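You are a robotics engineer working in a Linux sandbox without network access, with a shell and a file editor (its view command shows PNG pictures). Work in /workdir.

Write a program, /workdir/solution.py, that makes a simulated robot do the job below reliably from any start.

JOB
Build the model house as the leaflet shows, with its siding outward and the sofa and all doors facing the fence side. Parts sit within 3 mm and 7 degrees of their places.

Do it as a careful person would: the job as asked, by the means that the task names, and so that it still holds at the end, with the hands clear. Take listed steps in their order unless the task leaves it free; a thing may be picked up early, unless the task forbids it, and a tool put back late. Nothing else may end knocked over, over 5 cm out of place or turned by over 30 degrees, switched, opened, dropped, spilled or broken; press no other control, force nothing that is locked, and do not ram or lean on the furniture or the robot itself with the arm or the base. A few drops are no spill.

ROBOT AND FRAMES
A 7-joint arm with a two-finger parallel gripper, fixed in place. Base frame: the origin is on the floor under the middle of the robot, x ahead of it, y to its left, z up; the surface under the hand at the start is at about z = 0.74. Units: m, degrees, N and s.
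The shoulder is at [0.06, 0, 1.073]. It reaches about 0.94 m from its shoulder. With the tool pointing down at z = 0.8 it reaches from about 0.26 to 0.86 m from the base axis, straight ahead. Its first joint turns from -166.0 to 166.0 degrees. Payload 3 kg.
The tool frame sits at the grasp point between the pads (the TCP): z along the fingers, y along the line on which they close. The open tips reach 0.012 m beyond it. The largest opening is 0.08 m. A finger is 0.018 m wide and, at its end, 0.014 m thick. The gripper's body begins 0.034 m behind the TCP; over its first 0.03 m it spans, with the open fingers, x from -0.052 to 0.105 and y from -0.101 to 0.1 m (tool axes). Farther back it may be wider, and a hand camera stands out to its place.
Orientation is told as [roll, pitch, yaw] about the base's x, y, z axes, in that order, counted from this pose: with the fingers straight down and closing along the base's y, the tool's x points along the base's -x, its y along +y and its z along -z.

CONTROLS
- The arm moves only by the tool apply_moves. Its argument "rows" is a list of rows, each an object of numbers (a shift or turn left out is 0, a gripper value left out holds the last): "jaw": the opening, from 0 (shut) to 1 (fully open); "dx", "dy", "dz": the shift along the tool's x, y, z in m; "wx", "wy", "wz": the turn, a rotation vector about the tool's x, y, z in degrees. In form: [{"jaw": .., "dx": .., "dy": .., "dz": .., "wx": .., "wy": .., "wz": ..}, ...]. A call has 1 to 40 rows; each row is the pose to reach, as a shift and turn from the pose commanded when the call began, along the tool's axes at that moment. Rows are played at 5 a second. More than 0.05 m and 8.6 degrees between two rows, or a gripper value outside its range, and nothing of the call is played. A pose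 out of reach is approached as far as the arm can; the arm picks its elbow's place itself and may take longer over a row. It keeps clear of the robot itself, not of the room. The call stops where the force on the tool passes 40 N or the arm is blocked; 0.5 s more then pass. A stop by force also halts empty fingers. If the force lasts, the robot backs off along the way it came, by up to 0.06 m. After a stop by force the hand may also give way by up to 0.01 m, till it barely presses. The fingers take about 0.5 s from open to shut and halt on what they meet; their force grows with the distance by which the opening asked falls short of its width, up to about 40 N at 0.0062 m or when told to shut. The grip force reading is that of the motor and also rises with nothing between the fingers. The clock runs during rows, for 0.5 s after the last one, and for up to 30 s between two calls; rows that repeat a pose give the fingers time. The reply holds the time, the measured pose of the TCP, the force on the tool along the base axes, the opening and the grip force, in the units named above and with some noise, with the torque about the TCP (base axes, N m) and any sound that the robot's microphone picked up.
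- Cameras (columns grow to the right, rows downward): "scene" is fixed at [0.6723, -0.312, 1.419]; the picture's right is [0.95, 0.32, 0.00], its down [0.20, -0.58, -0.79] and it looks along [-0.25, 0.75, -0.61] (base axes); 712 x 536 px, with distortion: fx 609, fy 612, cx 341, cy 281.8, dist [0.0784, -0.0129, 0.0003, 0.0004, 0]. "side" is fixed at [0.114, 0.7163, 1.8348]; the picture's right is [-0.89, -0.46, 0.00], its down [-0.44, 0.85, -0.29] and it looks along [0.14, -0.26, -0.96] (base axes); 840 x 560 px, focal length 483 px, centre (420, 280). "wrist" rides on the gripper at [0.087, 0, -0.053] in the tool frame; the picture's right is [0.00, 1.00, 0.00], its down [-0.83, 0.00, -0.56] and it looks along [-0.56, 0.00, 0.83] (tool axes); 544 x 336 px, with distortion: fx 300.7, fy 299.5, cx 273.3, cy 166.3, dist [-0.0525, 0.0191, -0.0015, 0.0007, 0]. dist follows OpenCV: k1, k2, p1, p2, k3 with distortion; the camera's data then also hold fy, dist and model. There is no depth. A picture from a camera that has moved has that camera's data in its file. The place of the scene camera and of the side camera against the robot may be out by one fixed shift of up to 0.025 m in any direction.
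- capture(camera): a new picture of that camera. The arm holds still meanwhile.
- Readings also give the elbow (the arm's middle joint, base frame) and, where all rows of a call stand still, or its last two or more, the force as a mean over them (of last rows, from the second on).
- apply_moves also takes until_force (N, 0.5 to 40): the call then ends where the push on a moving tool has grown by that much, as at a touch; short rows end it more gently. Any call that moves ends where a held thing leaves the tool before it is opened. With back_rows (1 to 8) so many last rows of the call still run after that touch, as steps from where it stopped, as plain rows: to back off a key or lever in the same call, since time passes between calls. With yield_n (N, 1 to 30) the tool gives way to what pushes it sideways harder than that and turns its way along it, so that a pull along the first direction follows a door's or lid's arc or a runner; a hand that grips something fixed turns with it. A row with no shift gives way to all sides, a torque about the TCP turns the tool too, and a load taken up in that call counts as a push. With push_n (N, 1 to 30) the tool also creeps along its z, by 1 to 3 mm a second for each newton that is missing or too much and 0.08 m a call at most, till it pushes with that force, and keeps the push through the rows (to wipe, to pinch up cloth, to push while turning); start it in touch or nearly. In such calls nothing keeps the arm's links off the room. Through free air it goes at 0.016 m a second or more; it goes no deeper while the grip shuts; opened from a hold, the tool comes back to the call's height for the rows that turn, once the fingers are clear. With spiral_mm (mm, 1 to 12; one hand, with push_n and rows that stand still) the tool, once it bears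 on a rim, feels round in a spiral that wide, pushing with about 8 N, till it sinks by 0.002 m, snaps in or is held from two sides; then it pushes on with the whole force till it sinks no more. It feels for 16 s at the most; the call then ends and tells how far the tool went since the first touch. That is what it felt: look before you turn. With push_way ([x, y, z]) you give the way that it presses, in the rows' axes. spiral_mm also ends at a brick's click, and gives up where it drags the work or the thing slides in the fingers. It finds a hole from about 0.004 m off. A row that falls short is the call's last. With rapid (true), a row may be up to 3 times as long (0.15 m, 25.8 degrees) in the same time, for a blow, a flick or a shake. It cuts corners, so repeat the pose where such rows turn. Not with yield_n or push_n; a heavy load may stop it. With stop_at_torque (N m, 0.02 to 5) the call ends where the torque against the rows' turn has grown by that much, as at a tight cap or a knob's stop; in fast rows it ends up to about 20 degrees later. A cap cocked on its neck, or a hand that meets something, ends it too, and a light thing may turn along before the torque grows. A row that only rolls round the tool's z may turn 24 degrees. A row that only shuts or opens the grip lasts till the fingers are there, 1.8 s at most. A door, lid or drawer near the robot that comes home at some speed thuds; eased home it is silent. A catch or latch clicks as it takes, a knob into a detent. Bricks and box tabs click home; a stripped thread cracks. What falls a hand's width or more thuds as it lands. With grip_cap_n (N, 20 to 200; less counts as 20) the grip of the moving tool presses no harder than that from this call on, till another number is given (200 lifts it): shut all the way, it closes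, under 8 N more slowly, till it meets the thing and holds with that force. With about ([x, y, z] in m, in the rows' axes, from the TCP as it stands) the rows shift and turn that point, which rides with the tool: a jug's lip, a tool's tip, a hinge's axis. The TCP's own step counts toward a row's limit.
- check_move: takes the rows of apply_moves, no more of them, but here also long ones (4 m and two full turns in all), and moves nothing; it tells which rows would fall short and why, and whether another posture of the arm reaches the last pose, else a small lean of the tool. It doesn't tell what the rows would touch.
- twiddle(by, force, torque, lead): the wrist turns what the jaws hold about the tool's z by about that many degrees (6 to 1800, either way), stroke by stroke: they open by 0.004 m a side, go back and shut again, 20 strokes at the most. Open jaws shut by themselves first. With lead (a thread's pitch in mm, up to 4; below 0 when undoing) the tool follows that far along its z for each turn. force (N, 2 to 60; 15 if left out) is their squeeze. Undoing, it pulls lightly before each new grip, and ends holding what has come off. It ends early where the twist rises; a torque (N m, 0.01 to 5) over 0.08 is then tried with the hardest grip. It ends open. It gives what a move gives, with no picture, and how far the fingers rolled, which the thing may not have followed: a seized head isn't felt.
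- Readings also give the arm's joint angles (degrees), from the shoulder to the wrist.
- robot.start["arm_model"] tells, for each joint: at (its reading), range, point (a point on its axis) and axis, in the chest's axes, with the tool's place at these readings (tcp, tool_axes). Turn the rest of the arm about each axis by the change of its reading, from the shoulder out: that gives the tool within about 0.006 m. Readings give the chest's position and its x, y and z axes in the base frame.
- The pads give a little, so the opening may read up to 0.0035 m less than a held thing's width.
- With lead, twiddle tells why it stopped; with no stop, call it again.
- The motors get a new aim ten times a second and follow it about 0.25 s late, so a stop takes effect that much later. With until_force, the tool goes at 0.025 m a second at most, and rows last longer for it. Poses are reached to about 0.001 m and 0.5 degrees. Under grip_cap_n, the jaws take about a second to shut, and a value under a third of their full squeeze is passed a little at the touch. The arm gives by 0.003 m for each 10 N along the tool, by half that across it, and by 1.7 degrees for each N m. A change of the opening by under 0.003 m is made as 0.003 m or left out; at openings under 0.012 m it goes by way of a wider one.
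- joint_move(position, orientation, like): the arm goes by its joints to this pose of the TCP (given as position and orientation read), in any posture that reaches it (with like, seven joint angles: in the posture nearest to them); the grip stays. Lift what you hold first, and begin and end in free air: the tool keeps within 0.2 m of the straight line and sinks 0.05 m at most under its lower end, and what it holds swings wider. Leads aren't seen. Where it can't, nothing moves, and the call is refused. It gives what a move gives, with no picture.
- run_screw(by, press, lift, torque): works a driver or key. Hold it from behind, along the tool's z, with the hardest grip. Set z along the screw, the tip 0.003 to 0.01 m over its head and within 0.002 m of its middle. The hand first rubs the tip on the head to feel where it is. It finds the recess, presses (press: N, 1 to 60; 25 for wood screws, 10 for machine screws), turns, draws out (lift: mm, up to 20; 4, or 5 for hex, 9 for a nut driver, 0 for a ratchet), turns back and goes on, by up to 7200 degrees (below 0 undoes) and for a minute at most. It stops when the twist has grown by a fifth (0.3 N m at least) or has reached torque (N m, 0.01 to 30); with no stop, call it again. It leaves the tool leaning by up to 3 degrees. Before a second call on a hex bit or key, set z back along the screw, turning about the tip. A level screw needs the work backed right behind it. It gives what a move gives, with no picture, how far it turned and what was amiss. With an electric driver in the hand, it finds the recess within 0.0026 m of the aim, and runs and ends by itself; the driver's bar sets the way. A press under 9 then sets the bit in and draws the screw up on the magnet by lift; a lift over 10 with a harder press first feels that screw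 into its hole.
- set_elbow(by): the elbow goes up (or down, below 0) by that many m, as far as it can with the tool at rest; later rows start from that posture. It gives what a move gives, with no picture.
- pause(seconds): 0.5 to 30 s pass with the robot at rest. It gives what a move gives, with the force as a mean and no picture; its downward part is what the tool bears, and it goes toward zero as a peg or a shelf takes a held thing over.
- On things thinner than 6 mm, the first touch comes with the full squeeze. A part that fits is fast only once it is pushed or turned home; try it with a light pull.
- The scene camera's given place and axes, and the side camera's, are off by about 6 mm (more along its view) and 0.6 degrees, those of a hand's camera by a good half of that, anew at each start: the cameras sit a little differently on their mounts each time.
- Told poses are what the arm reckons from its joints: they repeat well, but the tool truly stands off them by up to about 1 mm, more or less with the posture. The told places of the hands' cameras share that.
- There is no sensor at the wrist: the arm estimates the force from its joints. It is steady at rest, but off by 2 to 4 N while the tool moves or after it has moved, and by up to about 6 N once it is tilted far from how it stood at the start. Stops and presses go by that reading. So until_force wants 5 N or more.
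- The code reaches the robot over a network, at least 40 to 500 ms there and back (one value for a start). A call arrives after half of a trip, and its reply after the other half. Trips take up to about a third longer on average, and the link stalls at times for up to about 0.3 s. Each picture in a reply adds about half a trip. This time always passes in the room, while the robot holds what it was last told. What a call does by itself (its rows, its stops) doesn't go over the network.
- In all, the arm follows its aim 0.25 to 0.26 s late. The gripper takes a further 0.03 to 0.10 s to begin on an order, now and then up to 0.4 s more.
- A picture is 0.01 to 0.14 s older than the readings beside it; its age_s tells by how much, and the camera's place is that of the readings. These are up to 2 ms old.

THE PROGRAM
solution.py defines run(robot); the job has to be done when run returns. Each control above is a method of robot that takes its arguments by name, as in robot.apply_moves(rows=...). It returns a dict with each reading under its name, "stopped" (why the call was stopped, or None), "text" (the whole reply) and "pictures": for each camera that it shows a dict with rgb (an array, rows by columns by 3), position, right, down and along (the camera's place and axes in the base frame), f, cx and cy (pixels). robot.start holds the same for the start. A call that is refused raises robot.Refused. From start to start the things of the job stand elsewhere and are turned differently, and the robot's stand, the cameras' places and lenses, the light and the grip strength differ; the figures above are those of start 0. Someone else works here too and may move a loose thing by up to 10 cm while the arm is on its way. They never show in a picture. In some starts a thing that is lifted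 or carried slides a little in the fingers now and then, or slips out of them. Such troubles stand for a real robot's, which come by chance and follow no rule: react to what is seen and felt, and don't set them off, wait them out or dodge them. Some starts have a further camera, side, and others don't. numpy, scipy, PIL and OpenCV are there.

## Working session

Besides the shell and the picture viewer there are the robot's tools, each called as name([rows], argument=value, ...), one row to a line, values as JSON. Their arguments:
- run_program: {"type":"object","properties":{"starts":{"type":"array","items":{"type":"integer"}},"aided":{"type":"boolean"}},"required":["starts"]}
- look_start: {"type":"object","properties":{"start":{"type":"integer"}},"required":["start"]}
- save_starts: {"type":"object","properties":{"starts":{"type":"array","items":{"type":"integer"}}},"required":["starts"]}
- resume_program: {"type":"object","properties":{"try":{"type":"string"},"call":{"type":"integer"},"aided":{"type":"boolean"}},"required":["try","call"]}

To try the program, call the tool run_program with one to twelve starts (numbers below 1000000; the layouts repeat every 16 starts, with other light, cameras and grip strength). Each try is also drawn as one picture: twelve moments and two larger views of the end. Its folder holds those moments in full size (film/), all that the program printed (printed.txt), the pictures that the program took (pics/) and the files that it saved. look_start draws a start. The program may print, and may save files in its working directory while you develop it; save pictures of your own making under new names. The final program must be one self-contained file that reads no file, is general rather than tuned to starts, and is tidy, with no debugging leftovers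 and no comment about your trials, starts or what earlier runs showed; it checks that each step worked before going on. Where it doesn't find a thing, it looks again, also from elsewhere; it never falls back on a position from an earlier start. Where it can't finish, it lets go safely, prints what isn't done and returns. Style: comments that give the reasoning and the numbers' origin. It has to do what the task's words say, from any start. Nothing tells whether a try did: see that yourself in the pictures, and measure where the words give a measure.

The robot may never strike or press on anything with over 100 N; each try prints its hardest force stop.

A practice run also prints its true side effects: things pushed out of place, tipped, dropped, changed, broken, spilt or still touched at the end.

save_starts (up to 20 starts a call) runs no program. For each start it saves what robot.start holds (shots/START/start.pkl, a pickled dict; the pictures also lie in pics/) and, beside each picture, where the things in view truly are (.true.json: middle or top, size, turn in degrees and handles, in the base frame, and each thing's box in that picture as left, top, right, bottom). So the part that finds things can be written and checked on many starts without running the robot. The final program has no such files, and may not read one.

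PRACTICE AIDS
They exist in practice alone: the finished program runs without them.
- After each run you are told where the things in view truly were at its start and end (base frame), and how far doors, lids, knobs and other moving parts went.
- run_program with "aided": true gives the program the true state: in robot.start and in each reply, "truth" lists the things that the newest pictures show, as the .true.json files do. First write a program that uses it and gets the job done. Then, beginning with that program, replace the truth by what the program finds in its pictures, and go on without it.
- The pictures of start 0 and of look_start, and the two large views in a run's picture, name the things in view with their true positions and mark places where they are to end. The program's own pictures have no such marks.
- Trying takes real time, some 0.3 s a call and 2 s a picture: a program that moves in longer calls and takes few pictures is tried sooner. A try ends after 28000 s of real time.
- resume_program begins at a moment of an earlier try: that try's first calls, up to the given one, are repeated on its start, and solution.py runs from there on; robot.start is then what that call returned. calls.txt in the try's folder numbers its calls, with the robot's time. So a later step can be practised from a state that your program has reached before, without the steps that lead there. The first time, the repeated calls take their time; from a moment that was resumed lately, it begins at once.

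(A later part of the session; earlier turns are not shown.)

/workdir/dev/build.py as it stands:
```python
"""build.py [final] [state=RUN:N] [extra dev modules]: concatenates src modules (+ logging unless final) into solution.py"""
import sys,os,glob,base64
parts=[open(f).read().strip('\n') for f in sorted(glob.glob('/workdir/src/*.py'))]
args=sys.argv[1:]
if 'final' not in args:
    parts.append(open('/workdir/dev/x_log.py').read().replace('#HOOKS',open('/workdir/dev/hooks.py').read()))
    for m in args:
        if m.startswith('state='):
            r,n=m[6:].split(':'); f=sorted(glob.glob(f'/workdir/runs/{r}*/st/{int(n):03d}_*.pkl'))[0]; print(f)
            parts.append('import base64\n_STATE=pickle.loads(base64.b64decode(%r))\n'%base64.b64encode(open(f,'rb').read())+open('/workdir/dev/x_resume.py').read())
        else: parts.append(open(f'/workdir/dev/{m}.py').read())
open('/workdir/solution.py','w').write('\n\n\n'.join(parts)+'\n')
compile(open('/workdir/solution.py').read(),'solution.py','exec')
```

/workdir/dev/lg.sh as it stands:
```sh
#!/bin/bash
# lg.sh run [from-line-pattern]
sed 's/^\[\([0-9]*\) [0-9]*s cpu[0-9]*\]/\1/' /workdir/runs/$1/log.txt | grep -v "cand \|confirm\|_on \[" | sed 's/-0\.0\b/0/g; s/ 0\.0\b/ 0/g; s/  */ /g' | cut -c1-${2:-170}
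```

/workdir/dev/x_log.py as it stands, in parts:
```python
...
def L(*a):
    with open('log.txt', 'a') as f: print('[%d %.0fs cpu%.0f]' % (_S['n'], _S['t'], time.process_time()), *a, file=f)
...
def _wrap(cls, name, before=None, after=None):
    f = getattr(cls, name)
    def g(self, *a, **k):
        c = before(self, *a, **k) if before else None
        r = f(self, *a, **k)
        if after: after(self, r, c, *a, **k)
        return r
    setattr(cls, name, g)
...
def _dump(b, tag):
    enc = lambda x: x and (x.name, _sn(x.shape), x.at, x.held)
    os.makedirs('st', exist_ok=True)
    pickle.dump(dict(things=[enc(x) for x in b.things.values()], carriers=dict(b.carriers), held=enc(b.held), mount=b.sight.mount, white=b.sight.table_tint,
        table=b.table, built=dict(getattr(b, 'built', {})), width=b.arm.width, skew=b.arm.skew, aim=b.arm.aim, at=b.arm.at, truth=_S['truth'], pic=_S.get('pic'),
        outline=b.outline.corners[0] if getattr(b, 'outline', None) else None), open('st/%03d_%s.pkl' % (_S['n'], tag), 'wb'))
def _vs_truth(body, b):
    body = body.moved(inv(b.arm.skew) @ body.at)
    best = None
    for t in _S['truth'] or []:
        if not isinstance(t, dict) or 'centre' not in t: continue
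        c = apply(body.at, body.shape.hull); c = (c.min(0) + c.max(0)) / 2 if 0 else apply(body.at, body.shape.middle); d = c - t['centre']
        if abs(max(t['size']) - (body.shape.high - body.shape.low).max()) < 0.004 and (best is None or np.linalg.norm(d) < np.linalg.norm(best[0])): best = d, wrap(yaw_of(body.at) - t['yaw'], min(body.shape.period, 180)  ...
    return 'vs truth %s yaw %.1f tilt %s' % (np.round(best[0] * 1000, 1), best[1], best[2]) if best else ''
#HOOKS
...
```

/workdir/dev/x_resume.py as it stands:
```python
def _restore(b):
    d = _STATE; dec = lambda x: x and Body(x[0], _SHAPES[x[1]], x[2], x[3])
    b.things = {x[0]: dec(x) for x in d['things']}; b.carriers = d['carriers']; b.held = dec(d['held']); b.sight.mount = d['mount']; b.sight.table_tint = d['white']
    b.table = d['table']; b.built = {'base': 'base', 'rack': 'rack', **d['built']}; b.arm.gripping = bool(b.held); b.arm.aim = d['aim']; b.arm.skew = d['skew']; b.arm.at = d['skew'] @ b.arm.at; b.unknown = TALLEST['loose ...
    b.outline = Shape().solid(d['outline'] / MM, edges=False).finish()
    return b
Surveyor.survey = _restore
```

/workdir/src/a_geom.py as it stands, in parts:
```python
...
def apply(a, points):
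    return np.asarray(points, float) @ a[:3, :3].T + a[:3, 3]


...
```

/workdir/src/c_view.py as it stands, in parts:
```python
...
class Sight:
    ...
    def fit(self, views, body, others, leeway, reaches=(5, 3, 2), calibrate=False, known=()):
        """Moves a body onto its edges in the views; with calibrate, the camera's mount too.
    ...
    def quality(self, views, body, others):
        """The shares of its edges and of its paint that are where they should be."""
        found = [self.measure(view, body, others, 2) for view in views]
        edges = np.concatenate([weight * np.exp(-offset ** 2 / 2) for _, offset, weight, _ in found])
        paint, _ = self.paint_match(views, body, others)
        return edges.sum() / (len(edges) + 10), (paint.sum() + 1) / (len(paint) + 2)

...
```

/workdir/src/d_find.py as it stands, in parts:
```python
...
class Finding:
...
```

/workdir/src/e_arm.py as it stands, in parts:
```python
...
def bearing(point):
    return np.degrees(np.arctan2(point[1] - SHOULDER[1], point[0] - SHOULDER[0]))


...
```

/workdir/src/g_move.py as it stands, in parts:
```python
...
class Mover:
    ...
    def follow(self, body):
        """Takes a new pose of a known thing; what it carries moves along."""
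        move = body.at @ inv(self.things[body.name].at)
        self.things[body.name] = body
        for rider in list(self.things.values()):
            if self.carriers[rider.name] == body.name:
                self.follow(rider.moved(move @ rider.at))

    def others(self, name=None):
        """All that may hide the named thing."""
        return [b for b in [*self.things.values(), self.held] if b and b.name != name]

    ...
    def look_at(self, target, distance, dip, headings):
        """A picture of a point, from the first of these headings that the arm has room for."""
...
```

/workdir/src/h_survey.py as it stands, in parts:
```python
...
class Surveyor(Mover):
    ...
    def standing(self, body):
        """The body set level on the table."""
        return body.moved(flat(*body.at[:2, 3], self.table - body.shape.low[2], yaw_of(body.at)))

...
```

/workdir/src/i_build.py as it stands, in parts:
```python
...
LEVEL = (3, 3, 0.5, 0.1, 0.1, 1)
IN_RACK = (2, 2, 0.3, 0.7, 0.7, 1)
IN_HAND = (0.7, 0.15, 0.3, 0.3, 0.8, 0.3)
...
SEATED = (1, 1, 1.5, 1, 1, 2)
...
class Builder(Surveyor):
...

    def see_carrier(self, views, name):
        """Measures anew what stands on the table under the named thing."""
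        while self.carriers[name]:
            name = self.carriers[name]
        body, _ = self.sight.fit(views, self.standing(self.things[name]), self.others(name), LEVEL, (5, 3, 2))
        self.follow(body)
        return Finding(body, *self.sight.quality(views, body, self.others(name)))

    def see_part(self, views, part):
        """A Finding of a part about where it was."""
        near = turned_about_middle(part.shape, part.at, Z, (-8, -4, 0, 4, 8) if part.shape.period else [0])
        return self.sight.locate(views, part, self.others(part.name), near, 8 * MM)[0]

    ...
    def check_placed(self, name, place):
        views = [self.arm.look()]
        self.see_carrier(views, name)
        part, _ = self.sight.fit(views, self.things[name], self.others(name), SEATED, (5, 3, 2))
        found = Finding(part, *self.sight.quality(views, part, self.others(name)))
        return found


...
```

```bash
cd /workdir; dev/lg.sh 016_start10 130 | grep -v "see_carrier\|taken\|push10 ok\|push5 ok" | sed 's/ yaw.*tilt/ t/; s/F \[.*//; s/vs truth/vt/' | head -70; ls runs/016_start10/film | tr '\n' ' '
```

```text
0 TAKE house roof c0.8 w12 at [-8. 0. 54.] lean 0/0 j7 64/98
3 see_part e0.64 p0.77 -0.1 0 0.9 0 0.2 -0.1 vt [1.6 1. 0.4] t 0
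9 see_held e0.70 p0.81 0.2 0 -1.6 -0.1 -0.5 0 | slid e0.82 p0.84 0.3 0 -2.3 -0.1 -0.3 -0.1 vt [-0.3 1.9 1.5] t 1
12 push5 STOP at-end [0.3 0.2 5.4] 
15 PLACED house roof e0.71 p0.88 -0.2 0.2 1.4 -0.2 0.9 -0.2 vt [0.1 0.9 1. ] t 0
15 TAKE pool c2.4 w50 at [-5. 0. 20.] lean 0/0 j7 -6/-91
17 see_part e0.76 p0.87 0.3 0.1 -0.3 -0.1 -0.2 -0.7 vt [ 1.2 -0.2 -0.8] t 0
23 see_held e0.59 p0.63 -0.5 -0.1 -0.7 -0.3 -1.1 0 | slid e0.59 p0.64 -0.5 -0.1 -0.7 -0.2 -1.1 0 vt [1.1 2.1 0. ] t
26 push5 STOP at-end [-0.1 0.4 2.2] 
29 PLACED pool e0.88 p0.84 0.2 -0.3 -0.4 0.2 -0.2 -1.5 vt [ 0.5 1.7 -0.4] t 0
29 TAKE doghouse c0.4 w28 at [ 0. 0. 22.] lean 0/0 j7 -1/-110
31 see_part e0.83 p0.65 0 0.1 -0.2 0 0 -0.4 vt [ 1.3 0. -0.6] t 0
37 see_held e0.76 p0.71 -0.2 0 0.1 0 -0.1 0 | slid e0.78 p0.71 -0.8 0 0.5 0 0 0 vt [ 0.3 1.5 -0.5] t 0
40 push5 STOP at-end [0.5 0.5 7.4] 
41 see_held e0.51 p0.44 0 0 0 0 0.1 0 | slid e0.35 p0.60 -7.6 0 -13.1 0 -11.4 0 vt [ 0.9 1.2 -0.1] t 0
42 call apply_moves {'push_n': 10, 'spiral_mm': 3.0, 'push_way': [0.0014993757241329843, -0.0019642470339007578, 0.999996946798352
42 SPIRAL [-1.9 0.2 -5.4] -0.6 1.8 5.4 0 0.3 -0.1
43 see_held e0.61 p0.41 0 0 0 0 0.2 0 | slid e0.58 p0.49 -3.5 0 1.4 0 -5.9 0 vt [ 0.1 1.4 -0.5] t 0
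46 PLACED doghouse e0.86 p0.46 -0.5 -0.7 0.2 0.2 0.1 0 vt [0.5 0.8 0.2] t 0
46 TAKE chimney c0.1 w17 at [ 0. 0. 48.] lean 0/0 j7 4/1
48 see_part e0.74 p0.85 0 -0.3 -0.2 0 0 -0.4 vt [ 1.2 0.4 -0.1] t 0
54 see_held e0.67 p0.72 0 -0.1 0 0 -0.6 0 | slid e0.69 p0.72 0.1 -0.1 0.1 0 -0.8 -0.1 vt [ 1. 0.8 -0.6] t 1
57 push5 STOP at-end [ 0.2 -0.4 2.4] 
60 PLACED chimney e0.80 p0.68 0.9 -0.9 -0.1 0.8 0.2 0 vt [-0.2 0.7 -0.4] t 0
60 TAKE fence 1 c0.3 w4 at [ 0. 0. 23.] lean 0/0 j7 -61/-59
68 see_held e0.56 p0.65 0.3 0.2 -0.1 0.1 0 0.2 | slid e0.63 p0.68 7.0 0 -10.1 0.1 -7.0 0 vt [-0.3 0.9 0. ] t 1
71 push5 STOP at-end [-0.1 0.4 1.2] 
74 PLACED fence 1 e0.83 p0.77 0.7 -0.8 -0.8 -1.2 -0.6 0.6 vt [-1.2 0.4 0.7] t 0
74 TAKE fence 2 c3.2 w76 at [ 0. -0. 28.] lean 0/0 j7 23/1
82 see_held e0.56 p0.73 -0.1 0.2 0.6 0.3 0.2 -0.4 | slid e0.50 p0.84 0.4 0.1 3.2 -0.1 -1.3 -0.1 vt [0.1 1.8 1.4] yaw -2.4 ti
85 push5 STOP at-end [ 0.4 0.3 11.2] 
86 see_held e0.57 p0.66 -0.2 0 0.2 0.1 0.5 -0.2 | slid e0.57 p0.76 1.4 -0.1 1.4 0 -4.5 -0.2 vt [-0.2 1. 0.3] t 1
87 call apply_moves {'push_n': 10, 'spiral_mm': 3.0, 'push_way': [0.0020325511239725398, -0.0064045412757520875, 0.999977425038673
87 SPIRAL [ 0.9 0.3 -8.6] -1.0 0.1 8.6 -1.1 0 1.5
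88 see_held e0.82 p0.67 0.1 0 -0.4 0.7 1.1 -0.6 | slid e0.82 p0.67 0 0 -0.4 0.7 2.0 -0.6 vt [0.3 1.4 0. ] t 2
91 PLACED fence 2 e0.82 p0.65 -0.5 -0.1 0 -0.5 -0.2 -0.3 vt [ 0.1 0.9 -0.3] t 0
91 TAKE fence 1 c5.5 w4 at [33. 0. 19.] lean 30/30 j7 -33/-21
99 see_held e0.59 p0.73 -0.2 0 0.3 0 0 0.1 | slid e0.62 p0.79 -1.1 0.1 2.5 0.1 3.1 0 vt [0.1 0.5 1. ] t 1
102 push5 STOP at-end [ 0.5 -0.4 4.3] 
105 PLACED fence 1 e0.66 p0.74 -0.3 -0.3 0.1 0.5 -0.2 0.1 vt [-0.4 0.4 -0.4] t 0
105 END
00_99s.png 01_116s.png 02_130s.png 03_157s.png 04_185s.png 05_222s.png 06_252s.png 07_298s.png 08_353s.png 09_414s.png 10_470s.png 11_553s.png 
```

View /workdir/runs/016_start10/film.png

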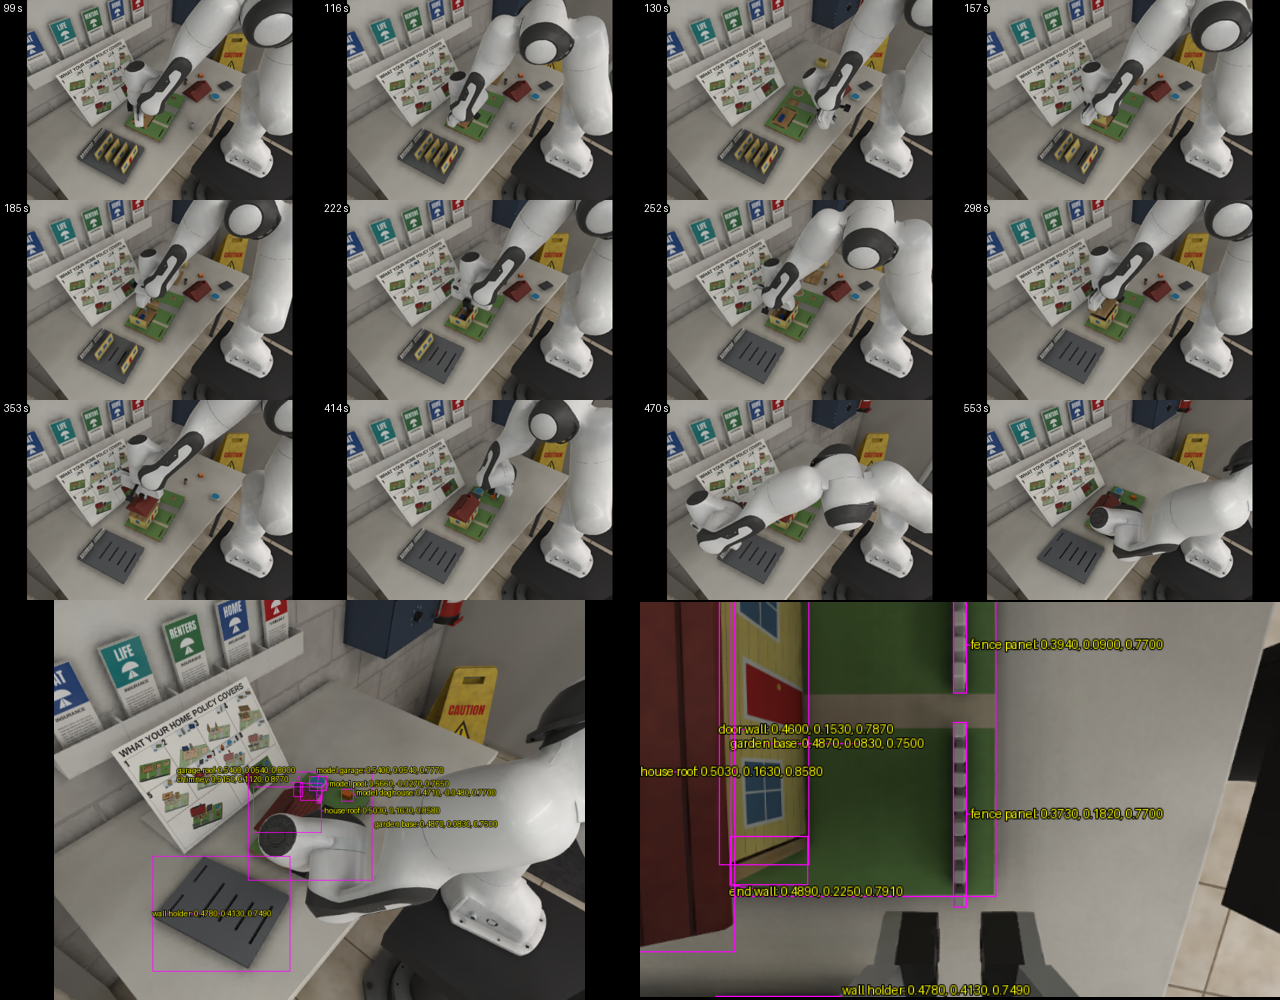

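```bash
cd /workdir
python - <<'E'
from dev.ed import *
cut('src/i_build.py','    def see_carrier','    def see_part','''    def see_carrier(self, views, name):
        """Measures anew what stands on the table under the named thing, then that thing itself."""
        under = name
        while self.carriers[under]:
            under = self.carriers[under]
        body, _ = self.sight.fit(views, self.standing(self.things[under]), self.others(under), LEVEL, (5, 3, 2))
        self.follow(body)
        if under != name:
            self.follow(self.sight.fit(views, self.things[name], self.others(name), PLAY, (3, 2))[0])
        return Finding(body, *self.sight.quality(views, body, self.others(under)))

''')
sub('src/i_build.py',"IN_RACK =","PLAY = (0.5, 0.5, 0.1, 0.1, 0.1, 0.4)\nIN_RACK =")
sub('src/i_build.py',"""        self.see_carrier(views, name)
        part, _ = self.sight.fit(views, self.things[name], self.others(name), SEATED""","""        self.see_carrier(views, self.built[place.carrier])
        part, _ = self.sight.fit(views, self.things[name], self.others(name), SEATED""")
E
cat >> dev/hooks.py <<'E'

def _drop_views(s):
    if s.held and not s.arm.gripping:
        p = apply(s.arm.at @ s.held.at, s.held.shape.middle); L('DROPPED', s.held.name, np.round(p, 3)); _dump(s, 'drop'); h, s.held = s.held, None
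        p[2] = s.table + 0.02; s.unknown = 0.1
        for a in (0, 60, -60):
            s.look_at(p, 0.3, 65, [bearing(p) + a, bearing(p) + a / 2]); _dump(s, 'dropview')
        s.held = h
_wrap(Builder, 'recover', before=_drop_views)
E
python dev/build.py
```

```text
(no output)
```

run_program(starts=[0,1,2,3,5,6,7,9], aided=true)

```text
start 0: the program ran to its end; ended at 451 s after 243 calls; force stops 1, the hardest at 137 N; side effects: house chimney is still touched; picture: runs/017_start0/film.png
truly, at the start (base frame, m): garden base middle [0.279, 0.522, 0.75], turned -49.0 degrees; end wall middle [-0.067, 0.662, 0.789], turned -48.0 degrees; end wall middle [-0.033, 0.692, 0.789], turned -48.0 degrees; window wall middle [0.0, 0.722, 0.785], turned -48.0 degrees; door wall middle [-0.1, 0.632, 0.785], turned -48.0 degrees; fence panel middle [0.021, 0.801, 0.768], turned -48.0 degrees; fence panel middle [0.081, 0.734, 0.768], turned -48.0 degrees; model sofa middle [0.013, 0.53, 0.753], turned -120.0 degrees; model water heater middle [0.213, 0.342, 0.763], turned 147.0 degrees; attic floor middle [0.787, 0.31, 0.753], turned -36.0 degrees; house roof middle [0.48, 0.347, 0.768], turned -44.0 degrees; chimney middle [0.367, 0.302, 0.761], turned 49.0 degrees; model garage middle [0.623, 0.244, 0.762], turned -53.0 degrees; garage roof middle [0.625, 0.429, 0.748], turned -157.0 degrees; model pool middle [0.163, 0.398, 0.75], turned 86.0 degrees; model doghouse middle [0.423, 0.262, 0.755], turned -95.0 degrees
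truly, at the end (base frame, m): garden base middle [0.279, 0.521, 0.75], turned -49.0 degrees; end wall middle [0.215, 0.649, 0.791], turned -139.0 degrees; end wall middle [0.298, 0.553, 0.791], turned 41.0 degrees; window wall middle [0.291, 0.63, 0.787], turned 131.0 degrees; door wall middle [0.222, 0.571, 0.787], turned -49.0 degrees; fence panel middle [0.02, 0.801, 0.768], turned -48.0 degrees; fence panel middle [0.081, 0.734, 0.768], turned -48.0 degrees; model sofa middle [0.251, 0.619, 0.768], turned -49.0 degrees; model water heater middle [0.289, 0.583, 0.776], turned 148.0 degrees; attic floor middle [0.257, 0.601, 0.835], turned 131.0 degrees; house roof middle [0.256, 0.602, 0.858], turned -49.0 degrees; chimney middle [0.287, 0.564, 0.896], turned -142.0 degrees; model garage middle [0.34, 0.52, 0.777], turned -49.0 degrees; garage roof middle [0.339, 0.52, 0.8], turned -49.0 degrees; model pool middle [0.4, 0.46, 0.765], turned 123.0 degrees; model doghouse middle [0.326, 0.398, 0.77], turned -49.0 degrees
chimney: it doesn't go in
Not finished: still holding.

start 1: the program ran to its end; ended at 595 s after 269 calls; force stops 0; side effects: none; picture: runs/017_start1/film.png
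truly, at the start (base frame, m): garden base middle [0.348, 0.436, 0.75], turned -47.0 degrees; end wall middle [0.064, 0.606, 0.789], turned -29.0 degrees; end wall middle [0.086, 0.646, 0.789], turned -29.0 degrees; window wall middle [0.108, 0.685, 0.785], turned -29.0 degrees; door wall middle [0.042, 0.567, 0.785], turned -29.0 degrees; fence panel middle [0.102, 0.766, 0.768], turned -29.0 degrees; fence panel middle [0.18, 0.723, 0.768], turned -29.0 degrees; model sofa middle [0.354, 0.107, 0.753], turned 75.0 degrees; model water heater middle [0.245, 0.318, 0.763], turned 59.0 degrees; attic floor middle [0.794, 0.217, 0.753], turned 44.0 degrees; house roof middle [0.449, 0.157, 0.768], turned -41.0 degrees; chimney middle [0.286, 0.256, 0.761], turned 37.0 degrees; model garage middle [0.437, 0.014, 0.762], turned -149.0 degrees; garage roof middle [0.581, 0.025, 0.748], turned 154.0 degrees; model pool middle [0.194, 0.25, 0.75], turned -113.0 degrees; model doghouse middle [0.652, 0.277, 0.755], turned 163.0 degrees
truly, at the end (base frame, m): garden base middle [0.345, 0.434, 0.75], turned -48.0 degrees; end wall middle [0.278, 0.56, 0.791], turned -138.0 degrees; end wall middle [0.363, 0.467, 0.791], turned 42.0 degrees; window wall middle [0.354, 0.544, 0.787], turned 132.0 degrees; door wall middle [0.288, 0.483, 0.787], turned -48.0 degrees; fence panel middle [0.198, 0.466, 0.77], turned -48.0 degrees; fence panel middle [0.261, 0.396, 0.77], turned -48.0 degrees; model sofa middle [0.314, 0.532, 0.768], turned -48.0 degrees; model water heater middle [0.354, 0.498, 0.776], turned 63.0 degrees; attic floor middle [0.32, 0.514, 0.835], turned 132.0 degrees; house roof middle [0.32, 0.514, 0.858], turned -48.0 degrees; chimney middle [0.355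, 0.476, 0.877], turned 42.0 degrees; model garage middle [0.406, 0.434, 0.777], turned -48.0 degrees; garage roof middle [0.406, 0.435, 0.8], turned -48.0 degrees; model pool middle [0.467, 0.378, 0.765], turned 179.0 degrees; model doghouse middle [0.394, 0.312, 0.77], turned -48.0 degrees

start 2: the program ran to its end; ended at 461 s after 207 calls; force stops 0; side effects: none; picture: runs/017_start2/film.png
truly, at the start (base frame, m): garden base middle [0.275, 0.456, 0.75], turned -55.0 degrees; end wall middle [-0.009, 0.635, 0.789], turned -39.0 degrees; end wall middle [0.019, 0.67, 0.789], turned -39.0 degrees; window wall middle [0.047, 0.705, 0.785], turned -39.0 degrees; door wall middle [-0.037, 0.599, 0.785], turned -39.0 degrees; fence panel middle [0.054, 0.786, 0.768], turned -39.0 degrees; fence panel middle [0.125, 0.73, 0.768], turned -39.0 degrees; model sofa middle [0.009, 0.468, 0.753], turned 41.0 degrees; model water heater middle [0.62, 0.226, 0.763], turned -45.0 degrees; attic floor middle [0.515, 0.281, 0.753], turned -51.0 degrees; house roof middle [0.381, 0.149, 0.768], turned 133.0 degrees; chimney middle [0.532, 0.403, 0.761], turned 4.0 degrees; model garage middle [0.648, 0.152, 0.762], turned 141.0 degrees; garage roof middle [0.775, 0.294, 0.748], turned 20.0 degrees; model pool middle [0.159, 0.315, 0.75], turned 21.0 degrees; model doghouse middle [0.537, 0.112, 0.755], turned -139.0 degrees
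truly, at the end (base frame, m): garden base middle [0.275, 0.456, 0.75], turned -55.0 degrees; end wall middle [0.223, 0.589, 0.791], turned -144.0 degrees; end wall middle [0.297, 0.486, 0.791], turned 35.0 degrees; window wall middle [0.297, 0.564, 0.787], turned 125.0 degrees; door wall middle [0.223, 0.512, 0.787], turned -55.0 degrees; fence panel middle [0.054, 0.787, 0.768], turned -39.0 degrees; fence panel middle [0.125, 0.73, 0.768], turned -39.0 degrees; model sofa middle [0.256, 0.557, 0.768], turned -54.0 degrees; model water heater middle [0.291, 0.518, 0.776], turned 4.0 degrees; attic floor middle [0.26, 0.537, 0.835], turned -55.0 degrees; house roof middle [0.26, 0.537, 0.858], turned -55.0 degrees; chimney middle [0.532, 0.403, 0.761], turned 4.0 degrees; model garage middle [0.335, 0.45, 0.777], turned -54.0 degrees; garage roof middle [0.335, 0.45, 0.8], turned 126.0 degrees; model pool middle [0.39, 0.386, 0.765], turned 58.0 degrees; model doghouse middle [0.537, 0.112, 0.755], turned -139.0 degrees
house roof: it isn't where it was
pool: it slipped out of the fingers
Not finished: still holding.

start 3: the program ran to its end; ended at 594 s after 284 calls; force stops 0; side effects: none; picture: runs/017_start3/film.png
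truly, at the start (base frame, m): garden base middle [0.333, 0.487, 0.75], turned -46.0 degrees; end wall middle [0.084, 0.72, 0.789], turned -54.0 degrees; end wall middle [0.12, 0.747, 0.789], turned -54.0 degrees; window wall middle [0.157, 0.773, 0.785], turned -54.0 degrees; door wall middle [0.048, 0.693, 0.785], turned -54.0 degrees; fence panel middle [0.185, 0.85, 0.768], turned -54.0 degrees; fence panel middle [0.238, 0.777, 0.768], turned -54.0 degrees; model sofa middle [0.134, 0.42, 0.753], turned -65.0 degrees; model water heater middle [0.046, 0.474, 0.763], turned -138.0 degrees; attic floor middle [0.783, 0.393, 0.753], turned 134.0 degrees; house roof middle [0.534, 0.311, 0.768], turned -119.0 degrees; chimney middle [0.426, 0.097, 0.761], turned 148.0 degrees; model garage middle [0.692, 0.155, 0.762], turned 58.0 degrees; garage roof middle [0.41, 0.168, 0.748], turned -46.0 degrees; model pool middle [0.221, 0.336, 0.75], turned -104.0 degrees; model doghouse middle [0.65, 0.266, 0.755], turned 94.0 degrees
truly, at the end (base frame, m): garden base middle [0.333, 0.487, 0.75], turned -46.0 degrees; end wall middle [0.261, 0.61, 0.791], turned -136.0 degrees; end wall middle [0.35, 0.52, 0.791], turned 44.0 degrees; window wall middle [0.338, 0.596, 0.787], turned 134.0 degrees; door wall middle [0.273, 0.534, 0.787], turned -46.0 degrees; fence panel middle [0.084, 0.72, 0.768], turned -53.0 degrees; fence panel middle [0.25, 0.446, 0.77], turned -46.0 degrees; model sofa middle [0.298, 0.584, 0.768], turned -47.0 degrees; model water heater middle [0.339, 0.55, 0.776], turned -160.0 degrees; attic floor middle [0.305, 0.565, 0.835], turned 134.0 degrees; house roof middle [0.304, 0.566, 0.858], turned -46.0 degrees; chimney middle [0.34, 0.528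, 0.877], turned 134.0 degrees; model garage middle [0.393, 0.49, 0.777], turned -46.0 degrees; garage roof middle [0.393, 0.489, 0.8], turned 135.0 degrees; model pool middle [0.457, 0.434, 0.765], turned -56.0 degrees; model doghouse middle [0.386, 0.367, 0.77], turned -46.0 degrees
left fence: the arm can't get there
left fence: the arm can't get there
left fence: the arm can't get there
left fence: the arm can't get there
left fence: the arm can't get there
left fence: the arm can't get there
Not finished: the left fence couldn't be built in.

start 5: the program ran to its end; ended at 158 s after 67 calls; force stops 2, the hardest at 42 N; side effects: none; picture: runs/017_start5/film.png
truly, at the start (base frame, m): garden base middle [0.557, -0.172, 0.75], turned -136.0 degrees; end wall middle [0.687, 0.163, 0.789], turned -114.0 degrees; end wall middle [0.728, 0.144, 0.789], turned -114.0 degrees; window wall middle [0.769, 0.125, 0.785], turned -114.0 degrees; door wall middle [0.646, 0.181, 0.785], turned -114.0 degrees; fence panel middle [0.849, 0.138, 0.768], turned -114.0 degrees; fence panel middle [0.812, 0.056, 0.768], turned -114.0 degrees; model sofa middle [0.483, -0.006, 0.753], turned 113.0 degrees; model water heater middle [0.268, -0.157, 0.763], turned -69.0 degrees; attic floor middle [0.362, -0.528, 0.753], turned -95.0 degrees; house roof middle [0.268, -0.332, 0.768], turned -128.0 degrees; chimney middle [0.212, -0.169, 0.761], turned 28.0 degrees; model garage middle [0.153, -0.277, 0.762], turned 146.0 degrees; garage roof middle [0.054, -0.38, 0.748], turned -89.0 degrees; model pool middle [0.514, 0.079, 0.75], turned 105.0 degrees; model doghouse middle [0.131, -0.473, 0.755], turned 68.0 degrees
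truly, at the end (base frame, m): garden base middle [0.557, -0.172, 0.75], turned -136.0 degrees; end wall middle [0.687, 0.163, 0.789], turned -114.0 degrees; end wall middle [0.728, 0.144, 0.789], turned -114.0 degrees; window wall middle [0.769, 0.125, 0.785], turned -114.0 degrees; door wall middle [0.646, 0.181, 0.785], turned -114.0 degrees; fence panel middle [0.849, 0.138, 0.768], turned -114.0 degrees; fence panel middle [0.812, 0.056, 0.768], turned -114.0 degrees; model sofa middle [0.483, -0.006, 0.753], turned 113.0 degrees; model water heater middle [0.268, -0.157, 0.763], turned -69.0 degrees; attic floor middle [0.362, -0.528, 0.753], turned -95.0 degrees; house roof middle [0.268, -0.332, 0.768], turned -128.0 degrees; chimney middle [0.212, -0.169, 0.761], turned 28.0 degrees; model garage middle [0.153, -0.277, 0.762], turned 146.0 degrees; garage roof middle [0.054, -0.38, 0.748], turned -89.0 degrees; model pool middle [0.514, 0.079, 0.75], turned 105.0 degrees; model doghouse middle [0.131, -0.473, 0.755], turned 68.0 degrees
Not finished: the arm can't get there.

start 6: the program ran to its end; ended at 678 s after 287 calls; force stops 0; side effects: none; picture: runs/017_start6/film.png
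truly, at the start (base frame, m): garden base middle [0.56, 0.282, 0.75], turned 89.0 degrees; end wall middle [0.43, 0.623, 0.789], turned -90.0 degrees; end wall middle [0.475, 0.623, 0.789], turned -90.0 degrees; window wall middle [0.52, 0.623, 0.785], turned -90.0 degrees; door wall middle [0.385, 0.623, 0.785], turned -90.0 degrees; fence panel middle [0.588, 0.669, 0.768], turned -90.0 degrees; fence panel middle [0.588, 0.579, 0.768], turned -90.0 degrees; model sofa middle [0.33, 0.476, 0.753], turned -145.0 degrees; model water heater middle [0.377, 0.317, 0.763], turned 32.0 degrees; attic floor middle [0.612, 0.014, 0.753], turned -79.0 degrees; house roof middle [0.453, 0.022, 0.768], turned -3.0 degrees; chimney middle [0.341, 0.124, 0.761], turned -30.0 degrees; model garage middle [0.575, -0.203, 0.762], turned -51.0 degrees; garage roof middle [0.398, -0.199, 0.748], turned -172.0 degrees; model pool middle [0.351, 0.236, 0.75], turned 12.0 degrees; model doghouse middle [0.735, -0.177, 0.755], turned 125.0 degrees
truly, at the end (base frame, m): garden base middle [0.56, 0.282, 0.75], turned 89.0 degrees; end wall middle [0.522, 0.145, 0.791], turned -2.0 degrees; end wall middle [0.525, 0.271, 0.791], turned 178.0 degrees; window wall middle [0.478, 0.209, 0.787], turned -91.0 degrees; door wall middle [0.569, 0.206, 0.787], turned 89.0 degrees; fence panel middle [0.588, 0.668, 0.768], turned -90.0 degrees; fence panel middle [0.648, 0.251, 0.77], turned 89.0 degrees; model sofa middle [0.515, 0.19, 0.768], turned 89.0 degrees; model water heater middle [0.51, 0.241, 0.776], turned 30.0 degrees; attic floor middle [0.524, 0.207, 0.835], turned -91.0 degrees; house roof middle [0.524, 0.208, 0.858], turned 88.0 degrees; chimney middle [0.525, 0.26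, 0.877], turned -91.0 degrees; model garage middle [0.516, 0.323, 0.777], turned 88.0 degrees; garage roof middle [0.516, 0.323, 0.8], turned -92.0 degrees; model pool middle [0.511, 0.407, 0.765], turned -93.0 degrees; model doghouse middle [0.609, 0.405, 0.77], turned 89.0 degrees
left fence: it isn't where it was
left fence: the jaws didn't close on it
left fence: the jaws didn't close on it
left fence: it isn't where it was
left fence: the fingers met something
left fence: there is no way to take it to its place
Not finished: the left fence couldn't be built in.

start 7: the program ran to its end; ended at 367 s after 179 calls; force stops 0; side effects: none; picture: runs/017_start7/film.png
truly, at the start (base frame, m): garden base middle [0.356, 0.479, 0.75], turned -44.0 degrees; end wall middle [0.0, 0.629, 0.789], turned -54.0 degrees; end wall middle [0.037, 0.656, 0.789], turned -54.0 degrees; window wall middle [0.074, 0.682, 0.785], turned -54.0 degrees; door wall middle [-0.036, 0.603, 0.785], turned -54.0 degrees; fence panel middle [0.103, 0.758, 0.768], turned -54.0 degrees; fence panel middle [0.155, 0.685, 0.768], turned -54.0 degrees; model sofa middle [0.294, 0.308, 0.753], turned 1.0 degrees; model water heater middle [0.162, 0.472, 0.763], turned -65.0 degrees; attic floor middle [0.625, 0.32, 0.753], turned 136.0 degrees; house roof middle [0.465, 0.205, 0.768], turned -126.0 degrees; chimney middle [0.533, 0.061, 0.761], turned -82.0 degrees; model garage middle [0.601, 0.171, 0.762], turned -135.0 degrees; garage roof middle [0.644, 0.067, 0.748], turned -73.0 degrees; model pool middle [0.164, 0.331, 0.75], turned 121.0 degrees; model doghouse middle [0.736, 0.247, 0.755], turned 15.0 degrees
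truly, at the end (base frame, m): garden base middle [0.356, 0.479, 0.75], turned -44.0 degrees; end wall middle [0.28, 0.599, 0.791], turned -134.0 degrees; end wall middle [0.372, 0.513, 0.791], turned 46.0 degrees; window wall middle [0.358, 0.588, 0.787], turned 136.0 degrees; door wall middle [0.295, 0.524, 0.787], turned -44.0 degrees; fence panel middle [0.103, 0.758, 0.768], turned -54.0 degrees; fence panel middle [0.155, 0.685, 0.768], turned -54.0 degrees; model sofa middle [0.319, 0.574, 0.768], turned -44.0 degrees; attic floor middle [0.326, 0.556, 0.835], turned -43.0 degrees; house roof middle [0.466, 0.205, 0.768], turned -126.0 degrees; chimney middle [0.533, 0.061, 0.761], turned -82.0 degrees; model garage middle [0.417, 0.484, 0.777], turned -44.0 degrees; garage roof middle [0.417, 0.483, 0.8], turned 136.0 degrees; model pool middle [0.164, 0.331, 0.75], turned 121.0 degrees; model doghouse middle [0.736, 0.247, 0.755], turned 15.0 degrees
attic floor: it isn't where it was
house roof: it slipped out of the fingers
Not finished: still holding.

start 9: the program ran to its end; ended at 196 s after 92 calls; force stops 0; side effects: none; picture: runs/017_start9/film.png
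truly, at the start (base frame, m): garden base middle [0.5, 0.178, 0.75], turned 94.0 degrees; end wall middle [0.481, 0.501, 0.789], turned -82.0 degrees; end wall middle [0.526, 0.508, 0.789], turned -82.0 degrees; window wall middle [0.57, 0.515, 0.785], turned -82.0 degrees; door wall middle [0.437, 0.495, 0.785], turned -82.0 degrees; fence panel middle [0.631, 0.569, 0.768], turned -82.0 degrees; fence panel middle [0.644, 0.48, 0.768], turned -82.0 degrees; model sofa middle [0.274, 0.476, 0.753], turned 40.0 degrees; model water heater middle [0.297, 0.004, 0.763], turned 137.0 degrees; attic floor middle [0.558, -0.084, 0.753], turned -91.0 degrees; house roof middle [0.412, -0.089, 0.768], turned -85.0 degrees; chimney middle [0.308, -0.1, 0.761], turned 132.0 degrees; model garage middle [0.539, -0.308, 0.762], turned 116.0 degrees; garage roof middle [0.387, -0.264, 0.748], turned -63.0 degrees; model pool middle [0.309, 0.15, 0.75], turned -14.0 degrees; model doghouse middle [0.602, -0.188, 0.755], turned -113.0 degrees
truly, at the end (base frame, m): garden base middle [0.5, 0.178, 0.75], turned 94.0 degrees; end wall middle [0.474, 0.038, 0.791], turned 4.0 degrees; end wall middle [0.526, 0.508, 0.789], turned -82.0 degrees; window wall middle [0.57, 0.515, 0.785], turned -82.0 degrees; door wall middle [0.437, 0.495, 0.785], turned -82.0 degrees; fence panel middle [0.631, 0.569, 0.768], turned -82.0 degrees; fence panel middle [0.644, 0.48, 0.768], turned -82.0 degrees; model sofa middle [0.464, 0.082, 0.768], turned 94.0 degrees; model water heater middle [0.454, 0.134, 0.776], turned 173.0 degrees; attic floor middle [0.558, -0.084, 0.753], turned -91.0 degrees; house roof middle [0.412, -0.089, 0.768], turned -85.0 degrees; chimney middle [0.308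, -0.1, 0.761], turned 132.0 degrees; model garage middle [0.539, -0.308, 0.762], turned 116.0 degrees; garage roof middle [0.387, -0.264, 0.748], turned -63.0 degrees; model pool middle [0.309, 0.15, 0.75], turned -14.0 degrees; model doghouse middle [0.602, -0.188, 0.755], turned -113.0 degrees
right wall: it slipped out of the fingers
Not finished: still holding.
```

```bash
cd /workdir; ls; wc -l src/*.py dev/*.py; ls runs | tail -12
```

```text
dev
lay.py
pics
runs
shots
solution.py
src
start0
   198 src/a_geom.py
   286 src/b_kit.py
   273 src/c_view.py
   119 src/d_find.py
   197 src/e_arm.py
   189 src/f_plan.py
    73 src/g_move.py
   201 src/h_survey.py
   197 src/i_build.py
    13 dev/build.py
    13 dev/crop.py
    24 dev/data.py
     4 dev/ed.py
    39 dev/explib.py
    72 dev/geo.py
    29 dev/hooks.py
    17 dev/mont.py
    12 dev/st.py
    22 dev/x_exp1.py
    11 dev/x_exp2.py
    58 dev/x_log.py
     7 dev/x_resume.py
    24 dev/x_survey.py
  2078 total
014_start10
014_start4
015_start10
016_start10
017_start0
017_start1
017_start2
017_start3
017_start5
017_start6
017_start7
017_start9
```

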